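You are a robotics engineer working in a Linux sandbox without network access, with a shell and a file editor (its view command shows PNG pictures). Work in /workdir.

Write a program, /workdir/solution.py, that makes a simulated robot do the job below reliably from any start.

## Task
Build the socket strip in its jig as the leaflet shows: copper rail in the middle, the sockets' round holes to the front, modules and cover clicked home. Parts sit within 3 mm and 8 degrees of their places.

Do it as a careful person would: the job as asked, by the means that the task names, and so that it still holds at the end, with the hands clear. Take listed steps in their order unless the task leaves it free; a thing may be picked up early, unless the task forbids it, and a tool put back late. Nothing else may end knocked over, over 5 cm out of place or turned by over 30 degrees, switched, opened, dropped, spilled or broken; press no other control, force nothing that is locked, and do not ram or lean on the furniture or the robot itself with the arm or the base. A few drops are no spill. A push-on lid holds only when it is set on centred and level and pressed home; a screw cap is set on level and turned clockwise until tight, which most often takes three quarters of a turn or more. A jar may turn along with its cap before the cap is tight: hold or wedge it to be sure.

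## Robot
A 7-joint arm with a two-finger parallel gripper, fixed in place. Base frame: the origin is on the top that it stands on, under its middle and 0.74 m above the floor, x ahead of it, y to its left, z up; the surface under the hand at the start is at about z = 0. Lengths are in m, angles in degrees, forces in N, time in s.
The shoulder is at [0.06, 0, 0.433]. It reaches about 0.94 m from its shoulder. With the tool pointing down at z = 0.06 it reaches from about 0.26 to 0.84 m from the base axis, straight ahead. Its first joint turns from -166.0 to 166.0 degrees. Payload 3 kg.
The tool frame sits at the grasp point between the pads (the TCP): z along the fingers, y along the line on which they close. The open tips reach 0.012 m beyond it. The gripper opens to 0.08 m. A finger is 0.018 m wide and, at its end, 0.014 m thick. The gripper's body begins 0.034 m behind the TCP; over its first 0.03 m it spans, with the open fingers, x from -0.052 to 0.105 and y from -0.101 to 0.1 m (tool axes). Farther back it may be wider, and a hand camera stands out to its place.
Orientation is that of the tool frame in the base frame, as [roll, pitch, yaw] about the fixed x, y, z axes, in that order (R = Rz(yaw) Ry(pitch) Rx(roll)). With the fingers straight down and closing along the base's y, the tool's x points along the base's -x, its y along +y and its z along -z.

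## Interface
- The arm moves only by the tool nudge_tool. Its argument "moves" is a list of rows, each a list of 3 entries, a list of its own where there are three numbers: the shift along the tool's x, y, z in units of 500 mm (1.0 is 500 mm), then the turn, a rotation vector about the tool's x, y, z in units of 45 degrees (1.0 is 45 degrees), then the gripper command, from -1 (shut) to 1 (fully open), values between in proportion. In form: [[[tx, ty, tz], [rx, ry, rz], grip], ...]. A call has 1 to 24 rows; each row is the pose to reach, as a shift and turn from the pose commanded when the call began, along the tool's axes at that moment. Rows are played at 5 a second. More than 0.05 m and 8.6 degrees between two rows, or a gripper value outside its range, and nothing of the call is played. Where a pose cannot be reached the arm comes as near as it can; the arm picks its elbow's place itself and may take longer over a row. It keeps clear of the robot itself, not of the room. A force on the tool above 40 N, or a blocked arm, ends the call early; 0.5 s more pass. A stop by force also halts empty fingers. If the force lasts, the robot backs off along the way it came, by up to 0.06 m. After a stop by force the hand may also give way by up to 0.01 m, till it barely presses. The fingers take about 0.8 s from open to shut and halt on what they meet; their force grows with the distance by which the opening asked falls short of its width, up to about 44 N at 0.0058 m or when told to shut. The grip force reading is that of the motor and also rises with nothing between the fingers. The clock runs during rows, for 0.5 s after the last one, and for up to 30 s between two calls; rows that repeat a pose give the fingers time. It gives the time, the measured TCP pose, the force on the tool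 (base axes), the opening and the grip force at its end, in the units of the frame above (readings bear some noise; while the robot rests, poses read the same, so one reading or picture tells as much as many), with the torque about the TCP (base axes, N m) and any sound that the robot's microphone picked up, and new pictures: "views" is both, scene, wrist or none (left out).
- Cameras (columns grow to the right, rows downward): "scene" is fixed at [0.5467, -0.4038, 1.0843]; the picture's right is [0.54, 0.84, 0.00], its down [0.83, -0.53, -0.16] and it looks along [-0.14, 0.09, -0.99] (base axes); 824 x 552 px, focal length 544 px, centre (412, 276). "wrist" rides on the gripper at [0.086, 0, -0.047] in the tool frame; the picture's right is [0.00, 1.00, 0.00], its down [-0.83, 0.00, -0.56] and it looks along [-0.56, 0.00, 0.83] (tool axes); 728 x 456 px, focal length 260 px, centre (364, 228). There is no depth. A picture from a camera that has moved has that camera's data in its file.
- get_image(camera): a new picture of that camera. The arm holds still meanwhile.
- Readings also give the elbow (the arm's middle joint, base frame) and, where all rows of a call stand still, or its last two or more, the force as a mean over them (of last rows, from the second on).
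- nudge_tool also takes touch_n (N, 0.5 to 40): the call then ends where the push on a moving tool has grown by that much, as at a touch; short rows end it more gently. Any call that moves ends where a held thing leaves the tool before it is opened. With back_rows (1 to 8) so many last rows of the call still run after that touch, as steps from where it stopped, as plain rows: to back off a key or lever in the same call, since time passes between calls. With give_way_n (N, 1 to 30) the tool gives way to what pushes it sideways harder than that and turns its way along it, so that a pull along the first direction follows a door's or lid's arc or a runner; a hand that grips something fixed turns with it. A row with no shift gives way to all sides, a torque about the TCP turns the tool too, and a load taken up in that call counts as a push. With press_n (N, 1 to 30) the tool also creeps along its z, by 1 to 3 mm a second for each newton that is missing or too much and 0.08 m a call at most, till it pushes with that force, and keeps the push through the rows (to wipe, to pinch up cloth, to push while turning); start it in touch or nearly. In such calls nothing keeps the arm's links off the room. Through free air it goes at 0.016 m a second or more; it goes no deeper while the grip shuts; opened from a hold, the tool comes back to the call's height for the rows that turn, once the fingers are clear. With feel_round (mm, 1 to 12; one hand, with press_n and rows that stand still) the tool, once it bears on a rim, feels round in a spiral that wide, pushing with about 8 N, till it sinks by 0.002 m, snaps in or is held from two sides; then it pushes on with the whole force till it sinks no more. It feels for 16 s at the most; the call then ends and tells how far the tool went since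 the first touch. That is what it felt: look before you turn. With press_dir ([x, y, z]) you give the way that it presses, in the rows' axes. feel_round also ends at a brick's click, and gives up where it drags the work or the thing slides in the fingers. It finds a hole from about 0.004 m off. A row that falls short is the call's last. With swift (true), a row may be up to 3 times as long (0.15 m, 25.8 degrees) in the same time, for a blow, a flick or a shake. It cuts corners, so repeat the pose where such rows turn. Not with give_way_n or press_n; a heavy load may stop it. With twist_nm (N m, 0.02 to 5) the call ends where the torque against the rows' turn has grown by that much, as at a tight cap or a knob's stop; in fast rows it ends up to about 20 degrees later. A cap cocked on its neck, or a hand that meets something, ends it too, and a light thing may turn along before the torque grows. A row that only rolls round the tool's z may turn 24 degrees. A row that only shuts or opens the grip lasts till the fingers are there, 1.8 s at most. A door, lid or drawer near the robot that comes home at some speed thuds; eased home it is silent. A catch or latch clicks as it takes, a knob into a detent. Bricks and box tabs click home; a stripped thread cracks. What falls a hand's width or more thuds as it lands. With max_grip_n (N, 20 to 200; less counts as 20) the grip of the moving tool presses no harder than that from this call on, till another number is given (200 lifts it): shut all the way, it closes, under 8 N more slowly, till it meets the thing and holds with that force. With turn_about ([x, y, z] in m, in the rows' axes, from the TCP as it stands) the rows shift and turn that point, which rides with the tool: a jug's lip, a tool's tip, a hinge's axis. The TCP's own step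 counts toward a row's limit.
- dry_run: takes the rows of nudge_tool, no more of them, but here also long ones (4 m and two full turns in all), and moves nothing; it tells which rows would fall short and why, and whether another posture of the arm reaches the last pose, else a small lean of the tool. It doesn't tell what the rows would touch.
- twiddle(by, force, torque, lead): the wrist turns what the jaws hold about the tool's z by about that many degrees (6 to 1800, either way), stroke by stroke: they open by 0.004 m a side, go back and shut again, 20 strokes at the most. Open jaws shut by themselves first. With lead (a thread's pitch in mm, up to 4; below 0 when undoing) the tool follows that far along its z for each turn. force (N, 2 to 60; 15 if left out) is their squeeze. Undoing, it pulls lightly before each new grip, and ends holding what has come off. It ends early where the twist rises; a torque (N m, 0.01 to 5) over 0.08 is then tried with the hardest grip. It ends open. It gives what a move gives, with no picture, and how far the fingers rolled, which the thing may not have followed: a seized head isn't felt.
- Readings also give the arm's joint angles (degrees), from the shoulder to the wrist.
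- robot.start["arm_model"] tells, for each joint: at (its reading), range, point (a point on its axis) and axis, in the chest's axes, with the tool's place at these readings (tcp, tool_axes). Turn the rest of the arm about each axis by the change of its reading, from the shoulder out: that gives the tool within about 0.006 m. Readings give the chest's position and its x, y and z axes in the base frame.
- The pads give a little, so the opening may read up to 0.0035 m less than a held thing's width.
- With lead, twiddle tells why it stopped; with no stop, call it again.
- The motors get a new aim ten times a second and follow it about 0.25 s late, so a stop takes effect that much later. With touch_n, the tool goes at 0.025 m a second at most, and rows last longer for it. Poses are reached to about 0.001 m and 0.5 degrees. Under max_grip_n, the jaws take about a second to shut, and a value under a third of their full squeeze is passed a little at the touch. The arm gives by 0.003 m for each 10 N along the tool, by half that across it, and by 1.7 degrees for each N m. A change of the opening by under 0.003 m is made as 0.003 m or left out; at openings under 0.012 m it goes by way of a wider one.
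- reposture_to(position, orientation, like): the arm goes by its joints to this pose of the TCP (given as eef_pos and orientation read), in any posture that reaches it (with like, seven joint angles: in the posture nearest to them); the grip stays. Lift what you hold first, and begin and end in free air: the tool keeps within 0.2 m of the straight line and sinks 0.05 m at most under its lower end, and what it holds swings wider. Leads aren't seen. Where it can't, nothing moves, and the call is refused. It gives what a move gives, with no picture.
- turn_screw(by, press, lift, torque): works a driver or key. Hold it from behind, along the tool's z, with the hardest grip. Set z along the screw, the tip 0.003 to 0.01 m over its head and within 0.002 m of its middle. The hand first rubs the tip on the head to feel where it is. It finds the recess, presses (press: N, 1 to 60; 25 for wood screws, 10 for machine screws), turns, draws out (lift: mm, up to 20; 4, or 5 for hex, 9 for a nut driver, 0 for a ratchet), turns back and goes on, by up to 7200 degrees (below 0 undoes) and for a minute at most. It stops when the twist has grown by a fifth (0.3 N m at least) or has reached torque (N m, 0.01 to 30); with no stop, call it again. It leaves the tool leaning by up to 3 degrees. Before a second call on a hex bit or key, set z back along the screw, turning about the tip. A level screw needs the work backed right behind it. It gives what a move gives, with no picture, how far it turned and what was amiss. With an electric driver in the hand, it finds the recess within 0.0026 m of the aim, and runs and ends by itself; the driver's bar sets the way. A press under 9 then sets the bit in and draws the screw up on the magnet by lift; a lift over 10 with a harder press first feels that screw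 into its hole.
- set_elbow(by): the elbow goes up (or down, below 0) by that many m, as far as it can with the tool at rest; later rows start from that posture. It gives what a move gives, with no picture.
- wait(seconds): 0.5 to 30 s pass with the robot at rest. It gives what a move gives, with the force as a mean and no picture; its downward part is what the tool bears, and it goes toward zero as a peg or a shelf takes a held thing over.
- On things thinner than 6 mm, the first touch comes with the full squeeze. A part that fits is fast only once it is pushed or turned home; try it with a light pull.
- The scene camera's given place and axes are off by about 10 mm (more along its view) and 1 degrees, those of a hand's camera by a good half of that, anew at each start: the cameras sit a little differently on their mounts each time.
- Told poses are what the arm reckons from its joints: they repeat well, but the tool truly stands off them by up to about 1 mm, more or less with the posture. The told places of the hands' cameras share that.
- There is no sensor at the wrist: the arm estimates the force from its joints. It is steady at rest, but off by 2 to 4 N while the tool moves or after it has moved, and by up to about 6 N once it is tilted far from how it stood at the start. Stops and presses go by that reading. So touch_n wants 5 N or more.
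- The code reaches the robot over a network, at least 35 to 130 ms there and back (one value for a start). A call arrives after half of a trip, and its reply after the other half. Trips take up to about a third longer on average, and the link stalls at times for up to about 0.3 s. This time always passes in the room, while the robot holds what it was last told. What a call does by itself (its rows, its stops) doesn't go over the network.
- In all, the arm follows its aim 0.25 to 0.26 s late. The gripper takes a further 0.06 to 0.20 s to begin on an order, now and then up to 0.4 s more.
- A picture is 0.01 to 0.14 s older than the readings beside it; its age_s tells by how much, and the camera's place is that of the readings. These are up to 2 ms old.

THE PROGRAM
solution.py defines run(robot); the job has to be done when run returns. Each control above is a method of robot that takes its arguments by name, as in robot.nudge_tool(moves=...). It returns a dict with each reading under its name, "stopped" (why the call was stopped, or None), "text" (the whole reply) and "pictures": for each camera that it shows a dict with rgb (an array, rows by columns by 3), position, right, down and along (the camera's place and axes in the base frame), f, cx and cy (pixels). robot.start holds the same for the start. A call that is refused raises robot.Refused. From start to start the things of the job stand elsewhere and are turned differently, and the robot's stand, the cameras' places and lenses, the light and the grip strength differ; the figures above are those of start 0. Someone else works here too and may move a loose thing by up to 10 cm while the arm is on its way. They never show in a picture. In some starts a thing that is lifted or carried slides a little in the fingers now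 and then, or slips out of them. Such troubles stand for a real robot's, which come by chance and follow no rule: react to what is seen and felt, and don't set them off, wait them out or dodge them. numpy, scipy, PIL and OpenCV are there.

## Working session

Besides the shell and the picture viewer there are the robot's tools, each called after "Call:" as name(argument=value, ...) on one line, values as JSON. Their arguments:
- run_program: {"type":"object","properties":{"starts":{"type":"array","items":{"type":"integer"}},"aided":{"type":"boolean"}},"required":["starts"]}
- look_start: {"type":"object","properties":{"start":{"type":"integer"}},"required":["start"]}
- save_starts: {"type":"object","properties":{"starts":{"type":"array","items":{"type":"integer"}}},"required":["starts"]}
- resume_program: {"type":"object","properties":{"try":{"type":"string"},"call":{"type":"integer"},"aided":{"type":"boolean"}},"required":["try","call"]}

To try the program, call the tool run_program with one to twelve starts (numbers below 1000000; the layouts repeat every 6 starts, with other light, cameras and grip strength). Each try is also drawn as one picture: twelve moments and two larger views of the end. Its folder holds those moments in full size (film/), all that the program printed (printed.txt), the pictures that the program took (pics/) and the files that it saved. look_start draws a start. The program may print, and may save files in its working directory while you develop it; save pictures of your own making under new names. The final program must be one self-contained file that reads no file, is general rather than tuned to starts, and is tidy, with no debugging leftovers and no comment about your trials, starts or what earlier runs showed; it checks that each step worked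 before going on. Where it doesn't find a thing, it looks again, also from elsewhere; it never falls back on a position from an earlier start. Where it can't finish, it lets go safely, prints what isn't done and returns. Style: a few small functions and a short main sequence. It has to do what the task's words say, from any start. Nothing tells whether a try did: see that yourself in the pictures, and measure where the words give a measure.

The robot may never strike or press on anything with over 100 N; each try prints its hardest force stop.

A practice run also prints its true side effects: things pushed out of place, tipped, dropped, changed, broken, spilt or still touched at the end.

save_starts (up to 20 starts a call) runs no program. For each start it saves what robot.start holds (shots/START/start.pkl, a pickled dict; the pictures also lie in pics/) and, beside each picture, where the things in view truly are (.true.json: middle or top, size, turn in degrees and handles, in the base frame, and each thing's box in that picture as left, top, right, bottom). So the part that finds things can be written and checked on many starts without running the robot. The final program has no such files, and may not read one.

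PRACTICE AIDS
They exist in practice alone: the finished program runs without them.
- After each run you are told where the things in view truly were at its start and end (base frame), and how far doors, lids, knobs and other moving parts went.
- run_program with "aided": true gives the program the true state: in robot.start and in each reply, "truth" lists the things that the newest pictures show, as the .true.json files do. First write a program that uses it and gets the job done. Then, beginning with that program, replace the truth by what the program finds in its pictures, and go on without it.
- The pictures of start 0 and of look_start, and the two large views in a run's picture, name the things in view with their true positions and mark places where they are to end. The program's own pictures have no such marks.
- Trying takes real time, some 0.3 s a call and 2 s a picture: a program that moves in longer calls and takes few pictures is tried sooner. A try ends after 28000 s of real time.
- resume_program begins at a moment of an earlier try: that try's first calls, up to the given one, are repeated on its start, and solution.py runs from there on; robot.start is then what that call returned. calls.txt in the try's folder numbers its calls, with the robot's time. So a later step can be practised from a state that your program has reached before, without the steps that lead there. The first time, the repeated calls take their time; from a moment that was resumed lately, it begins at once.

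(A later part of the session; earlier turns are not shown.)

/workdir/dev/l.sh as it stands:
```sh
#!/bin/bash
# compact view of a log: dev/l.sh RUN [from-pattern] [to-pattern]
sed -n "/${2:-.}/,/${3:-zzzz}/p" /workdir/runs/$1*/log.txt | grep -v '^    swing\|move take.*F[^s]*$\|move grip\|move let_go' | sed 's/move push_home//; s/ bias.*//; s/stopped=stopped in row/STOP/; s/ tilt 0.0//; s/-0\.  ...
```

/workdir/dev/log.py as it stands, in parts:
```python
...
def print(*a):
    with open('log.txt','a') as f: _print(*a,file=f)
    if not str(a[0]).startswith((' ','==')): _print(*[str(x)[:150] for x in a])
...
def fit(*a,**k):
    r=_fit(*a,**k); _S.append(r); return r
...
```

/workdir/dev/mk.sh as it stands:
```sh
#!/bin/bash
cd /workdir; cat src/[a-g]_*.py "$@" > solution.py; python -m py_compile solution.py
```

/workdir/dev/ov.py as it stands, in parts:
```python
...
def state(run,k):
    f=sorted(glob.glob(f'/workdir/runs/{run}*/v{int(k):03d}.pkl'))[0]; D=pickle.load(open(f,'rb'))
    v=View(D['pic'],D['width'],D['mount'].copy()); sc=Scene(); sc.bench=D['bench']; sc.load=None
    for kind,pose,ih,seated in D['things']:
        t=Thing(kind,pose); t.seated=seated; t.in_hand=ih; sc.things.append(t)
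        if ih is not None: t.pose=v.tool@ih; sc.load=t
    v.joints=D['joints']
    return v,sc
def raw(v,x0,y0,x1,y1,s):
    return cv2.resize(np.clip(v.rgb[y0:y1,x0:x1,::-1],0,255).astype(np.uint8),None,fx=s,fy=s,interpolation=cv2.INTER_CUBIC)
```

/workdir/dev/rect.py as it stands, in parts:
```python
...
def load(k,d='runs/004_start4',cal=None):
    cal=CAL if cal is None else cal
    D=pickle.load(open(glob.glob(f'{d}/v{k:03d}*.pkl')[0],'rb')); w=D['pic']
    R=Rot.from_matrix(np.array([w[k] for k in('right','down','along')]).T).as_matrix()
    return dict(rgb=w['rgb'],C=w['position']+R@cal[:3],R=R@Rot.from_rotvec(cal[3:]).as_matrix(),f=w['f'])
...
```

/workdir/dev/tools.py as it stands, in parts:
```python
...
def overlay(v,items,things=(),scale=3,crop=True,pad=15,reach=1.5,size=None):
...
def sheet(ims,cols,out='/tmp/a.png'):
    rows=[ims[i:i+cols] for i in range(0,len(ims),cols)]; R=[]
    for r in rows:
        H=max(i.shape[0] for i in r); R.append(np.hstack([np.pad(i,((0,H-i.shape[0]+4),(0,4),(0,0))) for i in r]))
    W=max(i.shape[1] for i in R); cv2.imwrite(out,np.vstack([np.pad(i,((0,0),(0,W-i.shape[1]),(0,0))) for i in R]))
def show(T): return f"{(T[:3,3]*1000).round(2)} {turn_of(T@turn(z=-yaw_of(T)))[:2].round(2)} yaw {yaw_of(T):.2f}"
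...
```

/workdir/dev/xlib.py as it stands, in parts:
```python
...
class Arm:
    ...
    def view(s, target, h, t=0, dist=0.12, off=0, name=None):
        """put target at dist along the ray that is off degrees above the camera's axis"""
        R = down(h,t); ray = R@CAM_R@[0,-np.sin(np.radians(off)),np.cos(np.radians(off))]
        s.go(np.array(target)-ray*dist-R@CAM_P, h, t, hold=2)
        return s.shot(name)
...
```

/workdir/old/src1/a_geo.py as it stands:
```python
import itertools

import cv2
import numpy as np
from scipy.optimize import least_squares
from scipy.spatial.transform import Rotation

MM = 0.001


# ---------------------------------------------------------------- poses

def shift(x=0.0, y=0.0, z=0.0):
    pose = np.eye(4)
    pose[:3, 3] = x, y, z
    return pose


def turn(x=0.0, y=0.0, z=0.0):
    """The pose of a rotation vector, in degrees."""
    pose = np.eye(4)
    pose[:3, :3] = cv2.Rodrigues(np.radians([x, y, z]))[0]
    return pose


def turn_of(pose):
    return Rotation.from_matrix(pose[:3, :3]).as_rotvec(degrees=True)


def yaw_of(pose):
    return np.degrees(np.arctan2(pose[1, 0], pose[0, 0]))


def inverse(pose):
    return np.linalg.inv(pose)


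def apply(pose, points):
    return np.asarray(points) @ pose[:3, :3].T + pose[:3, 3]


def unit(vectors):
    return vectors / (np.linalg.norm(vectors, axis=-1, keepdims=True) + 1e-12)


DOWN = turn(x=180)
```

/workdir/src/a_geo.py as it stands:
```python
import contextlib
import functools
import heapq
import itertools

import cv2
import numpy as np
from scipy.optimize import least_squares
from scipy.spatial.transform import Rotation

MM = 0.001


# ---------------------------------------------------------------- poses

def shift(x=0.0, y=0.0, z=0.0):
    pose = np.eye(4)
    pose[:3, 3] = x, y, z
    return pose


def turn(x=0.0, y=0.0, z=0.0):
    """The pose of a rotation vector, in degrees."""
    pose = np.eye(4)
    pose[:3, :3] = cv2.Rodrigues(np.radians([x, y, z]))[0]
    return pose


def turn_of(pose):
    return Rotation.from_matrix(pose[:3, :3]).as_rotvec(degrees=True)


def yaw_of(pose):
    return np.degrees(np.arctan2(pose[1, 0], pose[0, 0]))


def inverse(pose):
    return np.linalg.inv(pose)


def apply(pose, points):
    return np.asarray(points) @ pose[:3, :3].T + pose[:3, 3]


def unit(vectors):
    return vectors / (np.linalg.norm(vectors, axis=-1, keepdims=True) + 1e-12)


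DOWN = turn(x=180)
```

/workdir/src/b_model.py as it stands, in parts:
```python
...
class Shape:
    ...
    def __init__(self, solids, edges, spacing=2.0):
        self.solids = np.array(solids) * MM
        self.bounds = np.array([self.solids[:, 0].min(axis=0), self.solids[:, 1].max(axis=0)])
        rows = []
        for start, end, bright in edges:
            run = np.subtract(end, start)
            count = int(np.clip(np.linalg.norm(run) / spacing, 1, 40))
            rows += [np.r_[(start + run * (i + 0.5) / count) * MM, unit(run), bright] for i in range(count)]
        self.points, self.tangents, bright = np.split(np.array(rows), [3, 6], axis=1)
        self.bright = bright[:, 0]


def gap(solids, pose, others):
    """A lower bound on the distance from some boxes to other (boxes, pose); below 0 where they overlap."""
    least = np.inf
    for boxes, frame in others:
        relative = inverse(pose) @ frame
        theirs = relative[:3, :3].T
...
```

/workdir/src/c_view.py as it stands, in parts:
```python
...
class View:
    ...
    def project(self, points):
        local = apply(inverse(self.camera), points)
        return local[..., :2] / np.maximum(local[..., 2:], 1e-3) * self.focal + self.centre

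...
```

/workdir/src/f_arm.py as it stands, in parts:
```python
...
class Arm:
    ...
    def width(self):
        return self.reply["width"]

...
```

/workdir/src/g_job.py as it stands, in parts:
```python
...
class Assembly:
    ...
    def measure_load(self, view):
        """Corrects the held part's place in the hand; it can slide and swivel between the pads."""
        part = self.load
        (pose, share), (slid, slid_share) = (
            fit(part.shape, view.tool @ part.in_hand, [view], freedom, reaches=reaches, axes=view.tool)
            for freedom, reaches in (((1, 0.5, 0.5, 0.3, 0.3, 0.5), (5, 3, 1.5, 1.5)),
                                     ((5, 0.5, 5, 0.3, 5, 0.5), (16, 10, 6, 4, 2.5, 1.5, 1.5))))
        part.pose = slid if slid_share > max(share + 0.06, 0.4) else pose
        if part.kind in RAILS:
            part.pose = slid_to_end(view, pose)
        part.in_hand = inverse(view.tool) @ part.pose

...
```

Call:
resume_program(try="019_start19", call=351, aided=true)

```text
start 19: the program ran to its end; ended at 578 s after 16 calls; force stops 0; side effects: strip boot is still touched; picture: runs/020_start19/film.png
truly, at the start (base frame, m): bottom shell middle [0.3, -0.685, 0.007], turned 91.0 degrees; brass rail middle [0.08, -0.45, 0.013], turned 90.0 degrees; copper rail middle [0.05, -0.45, 0.013], turned 90.0 degrees; brass rail middle [0.11, -0.45, 0.013], turned 90.0 degrees; cord boot middle [0.133, -0.191, 0.014], turned 115.0 degrees; socket module middle [0.179, -0.705, 0.018], turned 91.0 degrees; socket module middle [0.201, -0.776, 0.018], turned 92.0 degrees; socket module middle [0.043, -0.643, 0.018], turned 67.0 degrees; socket module middle [0.112, -0.792, 0.018], turned 72.0 degrees; switch module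 middle [0.212, -0.14, 0.019], turned 114.0 degrees; breaker module middle [0.278, -0.236, 0.02], turned 60.0 degrees; charger module middle [-0.004, -0.37, 0.018], turned 107.0 degrees; surge module middle [0.03, -0.22, 0.018], turned 95.0 degrees; strip cover middle [0.343, -0.268, 0.016], turned 90.0 degrees; leaflet middle [-0.159, -0.505, 0.133], turned 87.0 degrees
truly, at the end (base frame, m): bottom shell middle [0.2, -0.441, 0.015], turned 90.0 degrees; cord boot middle [0.204, -0.615, 0.05], turned 90.0 degrees; socket module middle [0.2, -0.393, 0.031], turned 90.0 degrees; socket module middle [0.2, -0.439, 0.03], turned 90.0 degrees; socket module middle [0.2, -0.347, 0.03], turned 89.0 degrees; socket module middle [0.2, -0.485, 0.03], turned 90.0 degrees; switch module middle [0.2, -0.576, 0.031], turned 90.0 degrees; breaker module middle [0.2, -0.549, 0.032], turned 90.0 degrees; charger module middle [0.2, -0.302, 0.03], turned 90.0 degrees; surge module middle [0.2, -0.526, 0.03], turned 90.0 degrees; strip cover middle [0.343, -0.268, 0.016], turned 90.0 degrees; leaflet middle [-0.159, -0.505, 0.133], turned 87.0 degrees
(2.5, 0, 0, 0, 0, 0) [ 1.7  0.3  4.2 -0.1  0.1  0.3] [0.4, -0.3, 1.3] 554.6
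[ 2.2  0.  -1.1  0.2 -0.5  0.3] [-0.6, 0.7, 1.7] 557.2 {'mean force': [-0.45, 1.07, 7.24], "joints allow a turn about the tool's z of": [320.0, -70.0], 'the tool went since the first touch': [0.0004, 0.0003, -0.0054], 'stopped in row 4': 'it sank and bears again, or is held from two sides; the commanded pose is now the measured one'} stopped in row 4: it sank and bears again, or is held from two sides; the commanded pose is now the measured one
  up [-0.1 -0.6  0.9 -0.  -0.1 -0. ]
(0, 2.5, 0, 0, 0, 0) [-1.   2.9  5.1  0.2  0.1 -0.1] [-1.2, 0.7, 3.8] 560.2
[ 2.5  3.2 -0.6  0.3 -0.6 -0.1] [-1.1, 1.7, 2.6] 565.5 {'mean force': [-0.82, 1.87, 7.81], "joints allow a turn about the tool's z of": [320.0, -70.0], 'the tool went since the first touch': [-0.0004, 0.0034, -0.0058], 'stopped in row 4': 'it sank and bears again, or is held from two sides; the commanded pose is now the measured one'} stopped in row 4: it sank and bears again, or is held from two sides; the commanded pose is now the measured one
  up [-0.2  0.1  0.5  0.   0.  -0. ]
(-2, -2, 0, 0, 0, 0) [-3.  -2.3  5.1 -0.1  0.1 -0. ] [0.2, 2.6, 3.7] 568.5
[ 2.9 -4.8 -1.3  0.1 -0.6  0.1] [-0.9, 2.3, 2.3] 577.3 {'mean force': [-1.13, 2.13, 7.18], "joints allow a turn about the tool's z of": [320.0, -70.0], 'the tool went since the first touch': [0.0023, 0.0055, -0.0059], 'stopped in row 4': 'it sank and bears again, or is held from two sides; the commanded pose is now the measured one'} stopped in row 4: it sank and bears again, or is held from two sides; the commanded pose is now the measured one
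  up [-0.5 -0.   0.7 -0.1  0.1  0. ]
```

```bash
cd /workdir; ls runs/020_start19 runs/019_start19 | head -40; cat runs/020_start19/log.txt | cut -c1-200; for r in 018_start14 019_start19; do dev/l.sh $r '== boot' '== cover'; done; cat dev/ov.py dev/tools.py dev/pics.py
```

```text
runs/019_start19:
calls.txt
film
film.png
log.txt
pics
printed.txt
solution.py
start.pkl
v001.pkl
v002.pkl
v003.pkl
v004.pkl
v005.pkl
v006.pkl
v007.pkl
v008.pkl
v009.pkl
v010.pkl
v011.pkl
v012.pkl
v013.pkl
v014.pkl
v015.pkl
v016.pkl
v017.pkl
v018.pkl
v019.pkl
v020.pkl
v021.pkl
v022.pkl
v023.pkl
v024.pkl
v025.pkl
v026.pkl
v027.pkl
v028.pkl
v029.pkl
v030.pkl
v031.pkl
  look v1 bias [ 0.4 -0.7  0.1]
  load [ 0.5 -0.2  0.3  0.  -0.   0. ] [(0.26, [0.5, -0.2, 0.3, 0.0, -0.0, 0.0]), (0.34, [1.8, -0.2, -0.2, 0.0, 1.3, 0.0])]
  base [-0.1 -0.  -0.  -0.   0.   0. ] 0.66
    move run [ 0.   0.5 -0.6  0.   0.  -0.3] t554 F[-0.1, 1.8, -0.3] w14.0 g37.2
    move run [ 0.7  0.3 -1.2  0.1  0.1 -0.3] t555 F[0.4, -0.3, 1.3] w14.0 g37.1
    move run [ 0.5 -0.1  4.1 -0.2 -0.5 -0.3] t557 F[-0.6, 0.7, 1.7] w14.0 g36.8 stopped=stopped in row 4: it sank and bears again, or is held from two sides; the commanded pose is now the measured one
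    move run [-0.1 -0.6  0.9 -0.  -0.1 -0. ] t558 F[-0.4, 1.0, -0.5] w14.0 g36.7
  look v2 bias [ 0.1 -0.7  0.5]
  load [ 0.3 -0.1  0.1  0.  -0.   0.1] [(0.29, [0.3, -0.1, 0.1, 0.0, -0.0, 0.1]), (0.37, [1.7, -0.2, -0.4, 0.0, -1.6, 0.1])]
    move run [ 0.4  0.6 -0.4 -0.3  0.   0.1] t559 F[-0.7, 0.7, -0.2] w14.0 g37.6
    move run [ 1.   0.3 -2.1 -0.2  0.1  0.1] t560 F[-1.2, 0.7, 3.8] w14.0 g37.3
    move run [-2.2  0.5  3.6 -0.3 -0.6  0.1] t566 F[-1.1, 1.7, 2.6] w14.0 g36.9 stopped=stopped in row 4: it sank and bears again, or is held from two sides; the commanded pose is now the measured one
    move run [-0.2  0.1  0.5  0.   0.  -0. ] t566 F[-0.7, 0.7, -1.4] w14.0 g37.1
  look v3 bias [ 0.6 -0.6  0.1]
  load [ 0.2 -0.1 -0.   0.  -0.   0.1] [(0.33, [0.2, -0.1, -0.0, 0.0, -0.0, 0.1]), (0.37, [1.1, -0.1, -0.4, 0.0, -1.4, 0.0])]
    move run [ 0.2 -0.  -0.4  0.1 -0.   0. ] t568 F[-0.6, 1.0, -1.1] w14.0 g37.3
    move run [ 1.  -0.3 -2.1  0.1  0.1  0. ] t568 F[0.2, 2.6, 3.7] w14.0 g37.5
    move run [-4.6 -2.8  4.3 -0.1 -0.6 -0.1] t577 F[-0.9, 2.3, 2.3] w14.0 g37.1 stopped=stopped in row 4: it sank and bears again, or is held from two sides; the commanded pose is now the measured one
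    move run [-0.5 -0.   0.7 -0.1  0.1  0. ] t578 F[0.1, 1.3, -0.5] w14.0 g37.0
  look v4 bias [ 0.4 -0.8  0.5]
  load [ 0.1  0.1 -0.1  0.  -0.   0.1] [(0.3, [0.1, 0.1, -0.1, 0.0, -0.0, 0.1]), (0.37, [1.2, 0.2, -0.5, -0.0, -1.3, 0.0])]
== boot real 674s
 plan boot (127.8,-180.9,-0.0) yaw 114.2 (0, 45, 0, 0) via 3s
 look v52
 find boot [0.61] (127.6,-180.1,-0.0) yaw 114.8 [ 0.8 -0.2 0. 0. 0. 0.7] 1s
 move set_down [-0.4 0.4 -1.2 -0.2 0 0.1] t528 F[1.5, 0.0, -1.6] w14.3 g36.9
 move set_down [ 0.8 -0.2 -1. -0.1 0 0.1] t529 F[1.3, 0.9, 2.5] w14.3 g37.2
 plan boot (300.5,-694.0,0.3) yaw 0.5 (180, 0, 0, 0) 0s
 look v53
 find boot [0.7] (299.7,-693.8,-0.0) yaw 0.5 [-0.9 0.2 -0.3 0 0. 0 ] 2s
 look v54
 load [ 1.5 -0.2 0 0. 1.2 0.1] [(0.24, [0.5, -0.2, 0.2, 0.0, -0.0, 0.0]), (0.34, [1.5, -0.2, -0.0, 0.0, 1.2, 0.1])]
 base [-0.1 0. 0.1 0 0. 0. ] 0.63
 move insert [ 0.2 0.4 -0.2 0.1 0. -0.4] t554 F[-0.5, 2.1, 0.0] w14.0 g36.8
 [ 0.6 0. -3.4 0.1 0. -0.4] t556 F[-0.2, 1.5, 0.1] w14.0 g37.0 STOP 4: the force on the tool changed by as much as was asked;
 [ 0.5 -0.2 -2. -0.3 0.1 0.2] t557 F[-1.0, 1.5, 2.6] w14.0 g36.8
 [ 0.6 -0.2 -3.9 -0.3 0.2 0.2] t558 F[-1.7, 3.3, 6.9] w14.0 g37.1
 [ 0.6 -0.2 -5.8 -0.2 0.2 0.2] t558 F[-0.4, 4.8, 11.3] w14.0 g37.5
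 [ 0.9 -0.2 -5.8 -0.2 0.3 0.2] t560 F[-0.5, 4.1, 11.3] w14.0 g36.7
 [-0.7 0.3 -0.4 -0.2 -0.2 0.2] t561 F[-0.9, 0.9, -0.6] w14.0 g36.9
 move insert [-0.5 0.1 0.2 -0.2 -0.3 0.2] t562 F[0.5, 2.3, -2.2] w14.0 g37.3
boot: it didn't go in
 look v55
 load [ 0.2 0.1 0 0. 0. 0. ] [(0.33, [0.2, 0.1, -0.0, 0.0, 0.0, 0.0]), (0.34, [0.8, 0.1, -0.4, 0.0, -0.3, -0.0])]
 base [ 0.6 0 0.1 0. 0. 0 ] 0.72
 move insert [-0.8 -0.1 0.5 -0.2 0.1 -0.4] t566 F[-0.7, 1.9, 0.7] w14.0 g37.0
 [0 0.2 -2.9 -0.2 0.1 -0.4] t568 F[-0.2, 2.2, 1.9] w14.0 g36.6 STOP 4: the force on the tool changed by as much as was asked;
 [-0.1 0 -1.9 -0.1 -0.2 0.1] t569 F[-0.6, 4.5, 7.1] w14.0 g37.2
 [0 -0.1 -3.9 -0.1 0. 0.1] t570 F[-1.2, 3.2, 9.8] w14.0 g37.0
 [ 0.2 -0.2 -5.8 -0.1 0. 0.1] t571 F[-1.2, 5.4, 14.2] w14.0 g36.8
 [ 0.7 -0.1 -5.7 -0.1 0.1 0.1] t572 F[-0.9, 3.9, 13.6] w14.0 g37.1
 [-0.3 0.4 -0.3 -0.1 -0.2 0.1] t573 F[1.2, 1.6, 0.9] w14.0 g37.1
 move insert [-1. 0.1 0.4 -0.1 -0.3 0.1] t574 F[-0.1, 2.3, -0.1] w14.0 g36.7
boot: it didn't go in
 look v56
 load [ 0. -0.1 0 0. 0. 0. ] [(0.32, [0.0, -0.1, -0.0, 0.0, 0.0, 0.0]), (0.32, [-0.2, -0.1, 0.1, 0.0, 0.0, 0.0])]
 base [-0.3 -0.2 0.1 0 0. 0.1] 0.65
 move insert [-0.5 -0.7 0.6 0.1 0.2 0.1] t578 F[0.3, 1.5, -0.3] w14.0 g37.4
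 [-0.7 -0.6 -2.1 0.1 0.2 0.1] t580 F[-0.9, 4.4, 4.9] w14.0 g37.1
 [-0.7 -0.6 0.2 0.1 0.2 0.1] t581 F[0.3, 1.5, -0.9] w14.0 g36.8
 [-0.9 -0.7 -1.2 0.1 0.2 0.1] t582 F[-0.1, 3.4, 3.1] w14.0 g37.1
 [-0.9 -0.6 -3.1 0.2 0.3 0.1] t583 F[1.2, 4.6, 5.8] w14.0 g36.8
 look v57
 base [-0.8 0. 0. 0 0. 0 ] 0.46
 sits boot [-0.4 -0.2 0.2 -0.1 -0.3 -0.1] 0.42
== cover real 781s
exec(open('/workdir/dev/tools.py').read())
np.set_printoptions(suppress=True,linewidth=160)
def state(run,k):
    f=sorted(glob.glob(f'/workdir/runs/{run}*/v{int(k):03d}.pkl'))[0]; D=pickle.load(open(f,'rb'))
    v=View(D['pic'],D['width'],D['mount'].copy()); sc=Scene(); sc.bench=D['bench']; sc.load=None
    for kind,pose,ih,seated in D['things']:
        t=Thing(kind,pose); t.seated=seated; t.in_hand=ih; sc.things.append(t)
        if ih is not None: t.pose=v.tool@ih; sc.load=t
    v.joints=D['joints']
    return v,sc
def raw(v,x0,y0,x1,y1,s):
    return cv2.resize(np.clip(v.rgb[y0:y1,x0:x1,::-1],0,255).astype(np.uint8),None,fx=s,fy=s,interpolation=cv2.INTER_CUBIC)
import pickle,glob,sys,os
for f in sorted(glob.glob('/workdir/src/[a-e]_*.py')): exec(open(f).read())
MOUNT4=np.array([3.27,3.91,2.43,-0.227,0.038,-0.062])
def loadv(d,k,mount):
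    D=pickle.load(open(glob.glob(f'/workdir/runs/{d}/v{k:03d}*.pkl')[0],'rb')); v=View(D['pic'],D['width'],mount); v.name=f'{d}/{k}'; v.truth=D.get('truth'); return v
def overlay(v,items,things=(),scale=3,crop=True,pad=15,reach=1.5,size=None):
    P=[]
    for shape,T in items:
        pts=apply(T,shape.points); s=v.sees(pts,[(shape.solids,T),*things])
        if s.any():
            pl,n,w=v.edges(pts[s],(shape.tangents@T[:3,:3].T)[s],shape.bright[s],reach); P.append((v.project(pts[s]),pl,w))
    if not P: return np.zeros((50,50,3),np.uint8)
    px,pl,w=[np.concatenate(a) for a in zip(*P)]
    lo=np.maximum(px.min(0)-pad,0).astype(int) if crop else np.array([0,0]); hi=np.minimum(px.max(0)+pad,[728,456]).astype(int) if crop else np.array([728,456])
    if size: scale=min(size[0]/(hi-lo)[0],size[1]/(hi-lo)[1])
    im=cv2.resize(np.clip(v.rgb[lo[1]:hi[1],lo[0]:hi[0],::-1],0,255).astype(np.uint8),None,fx=scale,fy=scale,interpolation=cv2.INTER_CUBIC)
    for p,q,ww in zip(px,pl,w):
        good=ww*np.exp(-((p-q)**2).sum())>0.4
        cv2.circle(im,tuple(np.round(((p-lo+0.5)*scale-0.5)*8).astype(int)),9,(0,255,0) if good else (255,0,255),-1,cv2.LINE_AA,3)
    return im
def sheet(ims,cols,out='/tmp/a.png'):
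    rows=[ims[i:i+cols] for i in range(0,len(ims),cols)]; R=[]
    for r in rows:
        H=max(i.shape[0] for i in r); R.append(np.hstack([np.pad(i,((0,H-i.shape[0]+4),(0,4),(0,0))) for i in r]))
    W=max(i.shape[1] for i in R); cv2.imwrite(out,np.vstack([np.pad(i,((0,0),(0,W-i.shape[1]),(0,0))) for i in R]))
def show(T): return f"{(T[:3,3]*1000).round(2)} {turn_of(T@turn(z=-yaw_of(T)))[:2].round(2)} yaw {yaw_of(T):.2f}"
def learn(make,P0,groups,fixed=(),iters=6,sig=1.0,viewsig=0.25,reaches=(3,2,1.5,1.5,1.5,1.5),zsig=0.3):
    """groups: list of [pose, views, things]; optimises model parameters, poses, small per-view shifts"""
    names=[k for k in P0 if k not in fixed]; P=dict(P0)
    def raw(P):
        s,e,*_=make(type('p',(),P)); return s,np.array([np.r_[a,b,c] for a,b,c in e],float)
    vs=[(gi,v) for gi,g in enumerate(groups) for v in g[1]]; off=np.zeros((len(vs),3))
    for reach in reaches:
        s,E=raw(P); sol=np.array(s)*MM
        cnt=np.clip(np.linalg.norm(E[:,3:6]-E[:,:3],axis=1)/2,1,40).astype(int)
        ei=np.repeat(np.arange(len(E)),cnt); fr=np.concatenate([(np.arange(c)+.5)/c for c in cnt])[:,None]
        pts=lambda E:(E[ei,:3]*(1-fr)+E[ei,3:6]*fr)*MM
        p0=pts(E); tg=unit(E[ei,3:6]-E[ei,:3]); dP=[(pts(raw({**P,k:P[k]+.01})[1])-p0)/.01 for k in names]
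        n=len(names)+6*len(groups)+3*len(vs); A=[];b=[];W=[];EI=[]
        for vi,(gi,v) in enumerate(vs):
            T=shift(*off[vi]*MM)@groups[gi][0]; X=apply(T,p0); seen=v.sees(X,[(sol,T),*groups[gi][2]])
            if seen.sum()<5: continue
            pl,nr,w=v.edges(X[seen],(tg@T[:3,:3].T)[seen],E[ei,6][seen],reach)
            f=lambda X:((v.project(X[seen])-pl)*nr).sum(1); r=f(X); J=np.zeros((len(r),n))
            for k,d in enumerate(dP): J[:,k]=(f(apply(T,p0+d*.01))-r)/.01
            for k in range(6): J[:,len(names)+6*gi+k]=(f(apply(nudged(T,np.eye(6)[k]*.01),p0))-r)/.01
            for k in range(3): J[:,len(names)+6*len(groups)+3*vi+k]=(f(X+np.eye(3)[k]*1e-5)-r)/.01
            A.append(J);b.append(r);W.append(w);EI.append(ei[seen])
        A,b,W,EI=map(np.concatenate,(A,b,W,EI))
        sg=np.r_[np.full(len(names),sig),np.tile([5,5,zsig,.05,.05,3],len(groups)),np.full(3*len(vs),viewsig)]
        x0=np.r_[[P[k]-P0[k] for k in names],np.concatenate([[0,0,(g[0][2,3]-(g[3] if len(g)>3 else 0))*1000,*turn_of(turn(z=-yaw_of(g[0]))@g[0])[:2],0] for g in groups]),off.ravel()]; st=np.zeros(n)
        for _ in range(5):
            w=W/(1+((b+A@st)/(reach/3))**2)*0.3; H=A.T*w@A+np.diag(sg**-2); st=-np.linalg.solve(H,A.T*w@b+x0/sg**2)
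        for k,d in zip(names,st): P[k]+=d
        for gi,g in enumerate(groups): g[0]=nudged(g[0],st[len(names)+6*gi:][:6])
        off+=st[len(names)+6*len(groups):].reshape(-1,3)
    sd=np.sqrt(np.diag(np.linalg.inv(H)))
    print(' '.join(f'{k}={P[k]:.2f}({s:.2f})' for k,s in zip(names,sd))); 
    for g in groups: print('  pose',show(g[0]))
    r=b+A@st; print('  share',np.mean(W*np.exp(-r**2)).round(3),'view offsets',off.std(0).round(2))
    learn.edge=[(i,np.mean((W*np.exp(-r**2))[EI==i]) if (EI==i).any() else np.nan) for i in range(len(E))]; learn.off=off
    return P
def mk(make,P,spacing=2.0): 
    s,e=make(type('p',(),P)); return Shape(s,e,spacing)
exec(open('/workdir/dev/tools.py').read())
d=sys.argv[1]; sc=float(sys.argv[2]); cols=int(sys.argv[3]); ims=[]
for k in sys.argv[4:]:
    f=sorted(glob.glob(f'/workdir/runs/{d}*/v{int(k):03d}*.pkl'))[0]; D=pickle.load(open(f,'rb'))
    im=cv2.resize(np.ascontiguousarray(D['pic']['rgb'][...,::-1]),None,fx=sc,fy=sc,interpolation=cv2.INTER_CUBIC if sc>1 else cv2.INTER_AREA)
    cv2.putText(im,os.path.basename(f)[:-4],(5,15),0,.5,(255,0,255),1); ims.append(im)
sheet(ims,cols)
```

```bash
cd /workdir; cat > /tmp/t.py <<'E'
exec(open('/workdir/dev/ov.py').read())
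v,sc=state('020',4); p=sc.load
px=v.project(apply(p.pose,p.shape.points)); print(px.min(0),px.max(0))
lo=(px.min(0)-40).astype(int); hi=(px.max(0)+40).astype(int)
print(show(inverse(v.tool)@p.pose))
sheet([raw(v,lo[0],max(lo[1],0),hi[0],hi[1],5),overlay(v,[(p.shape,p.pose)],scale=5,pad=40)],2)
E
python /tmp/t.py
```

```text
[339.76459678 245.20137708] [401.85540035 361.08715748]
[-1.   -0.43 25.69] [179.96  -0.76] yaw 179.76
```

View /tmp/a.png

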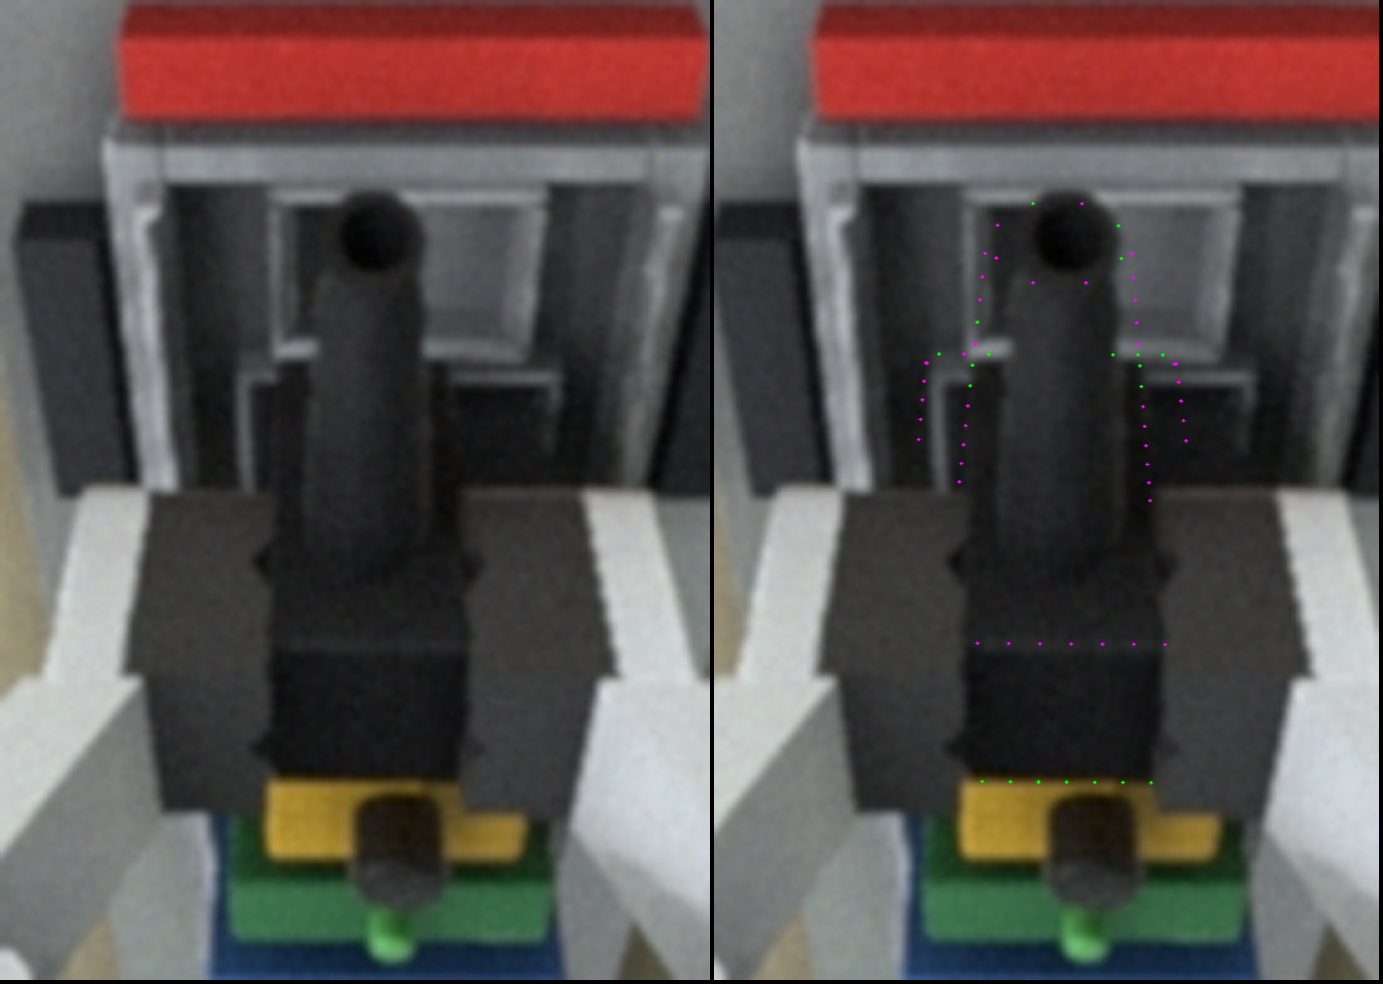

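```bash
cd /workdir; cat > /tmp/t.py <<'E'
exec(open('/workdir/dev/ov.py').read())
import copy
ims=[]
for run,k in (('020',1),('019_start19',54),('018_start14',None)):
    if k is None:
        for k in range(1,70):
            try: v,sc=state(run,k)
            except IndexError: continue
            if sc.load and sc.load.kind=='boot': break
    v,sc=state(run,k); p=sc.load
    print(run,k,v.opening,show(inverse(v.tool)@p.pose))
    for s in (1,0.75,0.7,0.66,0.62):
        sh=copy.copy(p.shape); sh.points=sh.points*[1,s,1]; sh.solids=sh.solids*[1,s,1]
        out=[]
        for freedom, reaches in (((1, 0.5, 0.5, 0.3, 0.3, 0.5), (5, 3, 1.5, 1.5)),((5, 0.5, 5, 0.3, 5, 0.5), (16, 10, 6, 4, 2.5, 1.5, 1.5))):
            q,share=fit(sh,p.pose,[v],freedom,reaches=reaches,axes=v.tool); D=inverse(p.pose)@q; out.append((round(share,2),np.r_[D[:3,3]*1000,turn_of(D)].round(1)))
        print(' ',s,*out)
        if s==0.66: ims.append(overlay(v,[(sh,p.pose)],scale=4,pad=25))
sheet(ims,3)
E
python /tmp/t.py
```

```text
020 1 0.014 [ 0.  0. 26.] [-180.    0.] yaw 180.00
  1 (np.float64(0.26), array([ 0.5, -0.2,  0.3,  0. , -0. ,  0. ])) (np.float64(0.34), array([ 1.8, -0.2, -0.2,  0. ,  1.3,  0. ]))
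  0.75 (np.float64(0.29), array([ 0.8, -0. ,  0.3,  0. , -0. ,  0. ])) (np.float64(0.31), array([1.3, 0. , 0.1, 0. , 1.2, 0. ]))
  0.7 (np.float64(0.34), array([ 0.5, -0. ,  0.4, -0. , -0. ,  0. ])) (np.float64(0.4), array([-1.3, -0.1,  1.4,  0. ,  1.8,  0. ]))
  0.66 (np.float64(0.38), array([ 0.2,  0. ,  0.3, -0. , -0. ,  0.1])) (np.float64(0.44), array([ 0.8,  0. ,  0.6, -0. , -1.4,  0.1]))
  0.62 (np.float64(0.26), array([ 0.1, -0.2,  0.4,  0. , -0. ,  0.2])) (np.float64(0.44), array([-4. , -0. ,  2.8, -0. ,  3. ,  0.1]))
019_start19 54 0.014 [ 0.  0. 26.] [-180.    0.] yaw 180.00
  1 (np.float64(0.24), array([ 0.5, -0.2,  0.2,  0. , -0. ,  0. ])) (np.float64(0.34), array([ 1.5, -0.2, -0. ,  0. ,  1.2,  0.1]))
  0.75 (np.float64(0.28), array([ 0.7, -0. ,  0.3, -0. , -0. ,  0. ])) (np.float64(0.34), array([ 1.9,  0. ,  0.1, -0. , -1.9, -0. ]))
  0.7 (np.float64(0.32), array([ 0.3, -0. ,  0.3,  0. , -0. ,  0. ])) (np.float64(0.42), array([ 1. , -0. ,  0.5, -0. , -1.6,  0. ]))
  0.66 (np.float64(0.37), array([ 0.2,  0.1,  0.3, -0. , -0. ,  0.1])) (np.float64(0.42), array([ 0.7,  0.1,  0.7, -0. , -1.4,  0.1]))
  0.62 (np.float64(0.24), array([ 0. ,  0.1,  0.5,  0. , -0. , -0.1])) (np.float64(0.42), array([-3.9, -0. ,  2.8, -0. ,  2.9,  0.1]))Traceback (most recent call last):
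  File "/tmp/t.py", line 10, in <module>
    v,sc=state(run,k); p=sc.load
         ~~~~~^^^^^^^
  File "<string>", line 4, in state
IndexError: list index out of range
```

View /tmp/a.png

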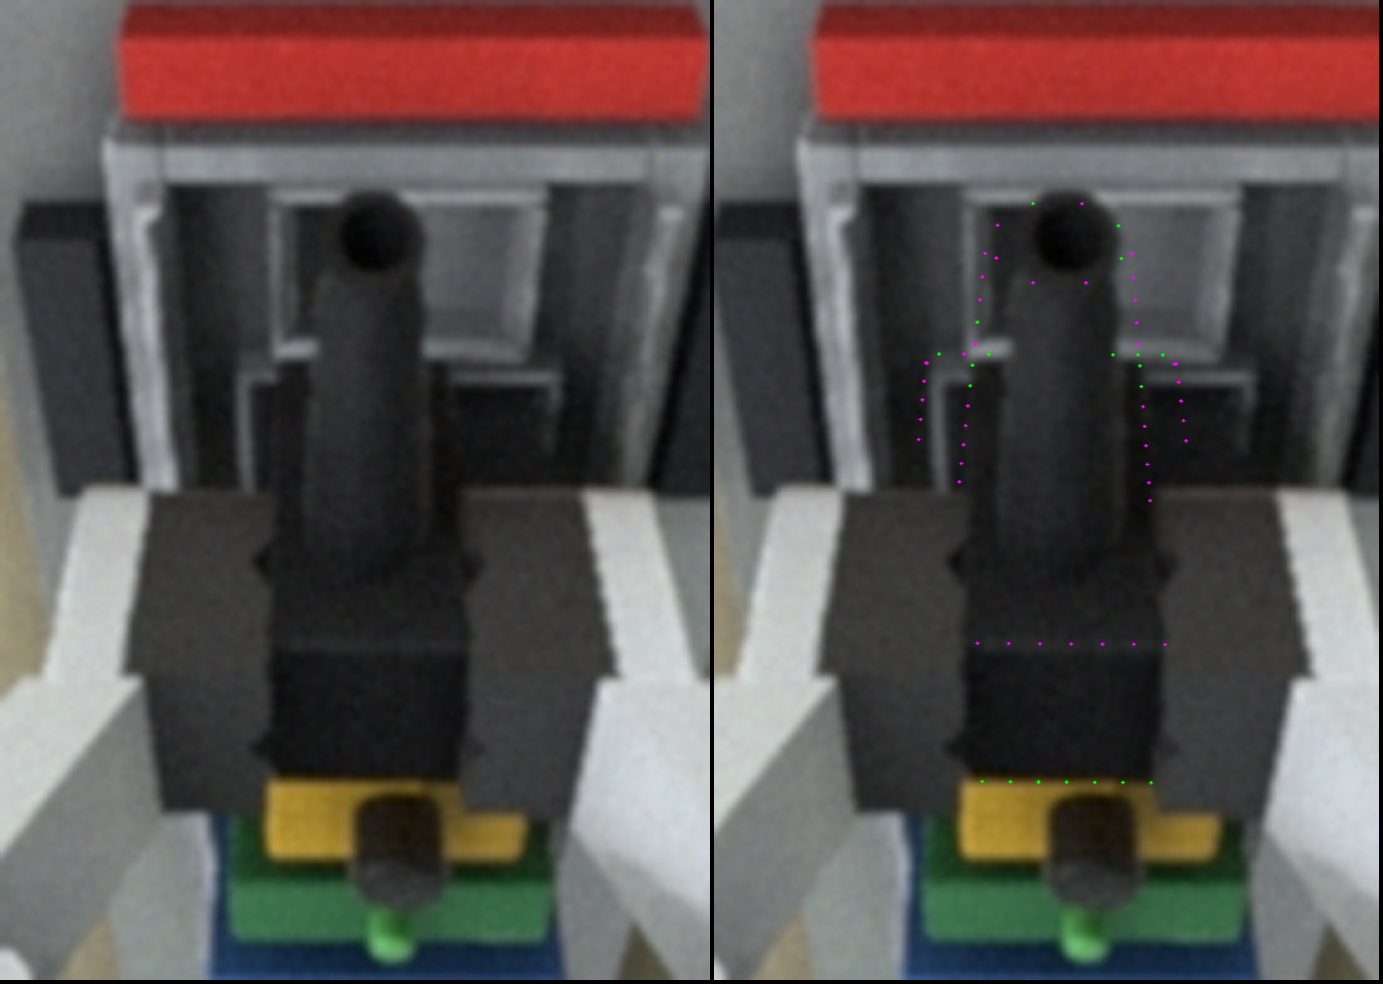

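```bash
cd /workdir; dev/l.sh 019_start18 '== copper' | head -30; ls runs/019_start18 runs/019_start18/film | tr '\n' ' '; tail -8 runs/019_start18/calls.txt | cut -c1-200; python dev/pics.py 019_start18 1 2 15 16 2>&1 | tail -1
```

```text
== copper real 196s
 plan copper (448.7,-49.6,6.0) yaw 0.0 (180, 0, 0, -28) 0s
 look v15
 move take [-0.2 0.1 0.2 -0.2 -0.3 0 ] t94 F[-0.8, -0.8, 1.1] w0.0 g27.7 STOP 3: the held thing left the tool; the commanded 
copper: it slipped out
 move install [ 0.5 -0.1 -0.4 0 0.1 0. ] t95 F[0.7, -0.4, 0.1] w0.0 g27.3
 plan copper (449.0,-49.3,51.0) yaw 0.1 tilt 0.4 (180, 0, 0, -28) 0s
 look v16
 NOFIND copper [0.19] (449.0,-49.3,51.0) yaw 0.1 tilt 0.4 [ 0. 0. 0. 0. 0 -0.] 1s
 look v17
 NOFIND copper [0.23] (449.0,-49.3,51.0) yaw 0.1 tilt 0.4 [ 0. 0. 0. 0. 0 -0.] 1s
 look v18
 NOFIND copper [0.23] (449.0,-49.3,51.0) yaw 0.1 tilt 0.4 [ 0. 0. 0. 0. 0 -0.] 1s
 look v19
 NOFIND copper [0.19] (449.0,-49.3,51.0) yaw 0.1 tilt 0.4 [ 0. 0. 0. 0. 0 -0.] 1s
 look v20
 NOFIND copper [0.1] (449.0,-49.3,51.0) yaw 0.1 tilt 0.4 [ 0. 0. 0. 0. 0 -0.] 1s
 look v21
 NOFIND copper [0.08] (449.0,-49.3,51.0) yaw 0.1 tilt 0.4 [ 0. 0. 0. 0. 0 -0.] 1s
 look v22
 NOFIND copper [0.05] (449.0,-49.3,51.0) yaw 0.1 tilt 0.4 [ 0. 0. 0. 0. 0 -0.] 1s
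 look v23
 NOFIND copper [0.05] (449.0,-49.3,51.0) yaw 0.1 tilt 0.4 [ 0. 0. 0. 0. 0 -0.] 1s
 look v24
 NOFIND copper [0.4] (449.0,-49.3,51.0) yaw 0.1 tilt 0.4 [ 0. 0. 0. 0. 0 -0.] 1s
 look v25
 NOFIND copper [0.16] (449.0,-49.3,51.0) yaw 0.1 tilt 0.4 [ 0. 0. 0. 0. 0 -0.] 1s
 look v26
 NOFIND copper [0.31] (449.0,-49.3,51.0) yaw 0.1 tilt 0.4 [ 0. 0. 0. 0. 0 -0.] 1s
 look v27
runs/019_start18: calls.txt film film.png log.txt pics printed.txt solution.py start.pkl v001.pkl v002.pkl v003.pkl v004.pkl v005.pkl v006.pkl v007.pkl v008.pkl v009.pkl v010.pkl v011.pkl v012.pkl v013.pkl v014.pkl v015.pkl v016.pkl v017.pkl v018.pkl v019.pkl v020.pkl v021.pkl v022.pkl v023.pkl v024.pkl v025.pkl v026.pkl v027.pkl v028.pkl v029.pkl v030.pkl v031.pkl v032.pkl v033.pkl v034.pkl  runs/019_start18/film: 00_0s.png 01_12s.png 02_24s.png 03_62s.png 04_75s.png 05_87s.png 06_92s.png 07_105s.png 08_120s.png 09_135s.png 10_152s.png 11_166s.png 91 153.9 s get_image
92 156.9 s reposture_to
93 157.0 s get_image
94 159.8 s reposture_to
95 159.9 s get_image
96 163.6 s reposture_to
97 163.7 s get_image
98 165.6 s nudge_tool
```

View /tmp/a.png

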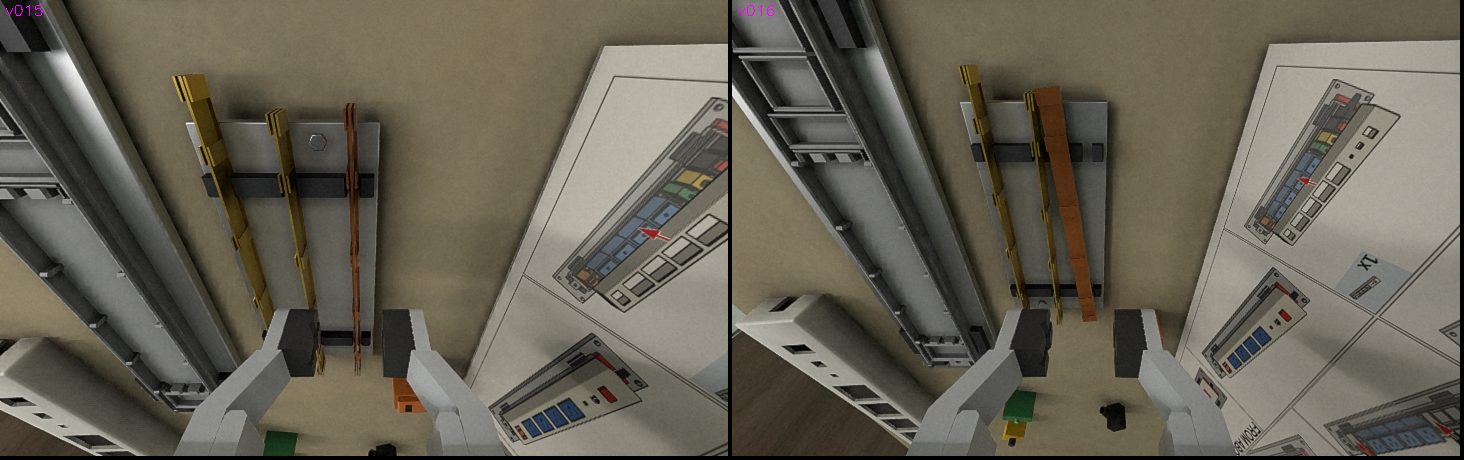

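```bash
cd /workdir; python - <<'E'
import re
def sub(f,a,b):
    s=open(f).read(); assert s.count(a)==1,(f,a); open(f,'w').write(s.replace(a,b))
sub('src/a_geo.py','import contextlib\n','import contextlib\nimport copy\n')
sub('src/b_model.py','''        self.bright = bright[:, 0]
''','''        self.bright = bright[:, 0]

    def squashed(self, width):
        """The shape of a soft thing that is squeezed to a width."""
        shape, scale = copy.copy(self), [1, width / np.ptp(self.bounds[:, 1]), 1]
        shape.points, shape.solids = self.points * scale, self.solids * scale
        return shape
''')
sub('src/g_job.py','''        part = self.load
        (pose, share), (slid, slid_share) = (
            fit(part.shape, view''','''        part = self.load
        shape = part.shape.squashed(view.opening) if part.kind == "boot" else part.shape
        (pose, share), (slid, slid_share) = (
            fit(shape, view''')
sub('src/g_job.py','max(share + 0.06, 0.4)','max(share + 0.08, 0.4)')
E
dev/mk.sh dev/log.py
```

```text
(no output)
```

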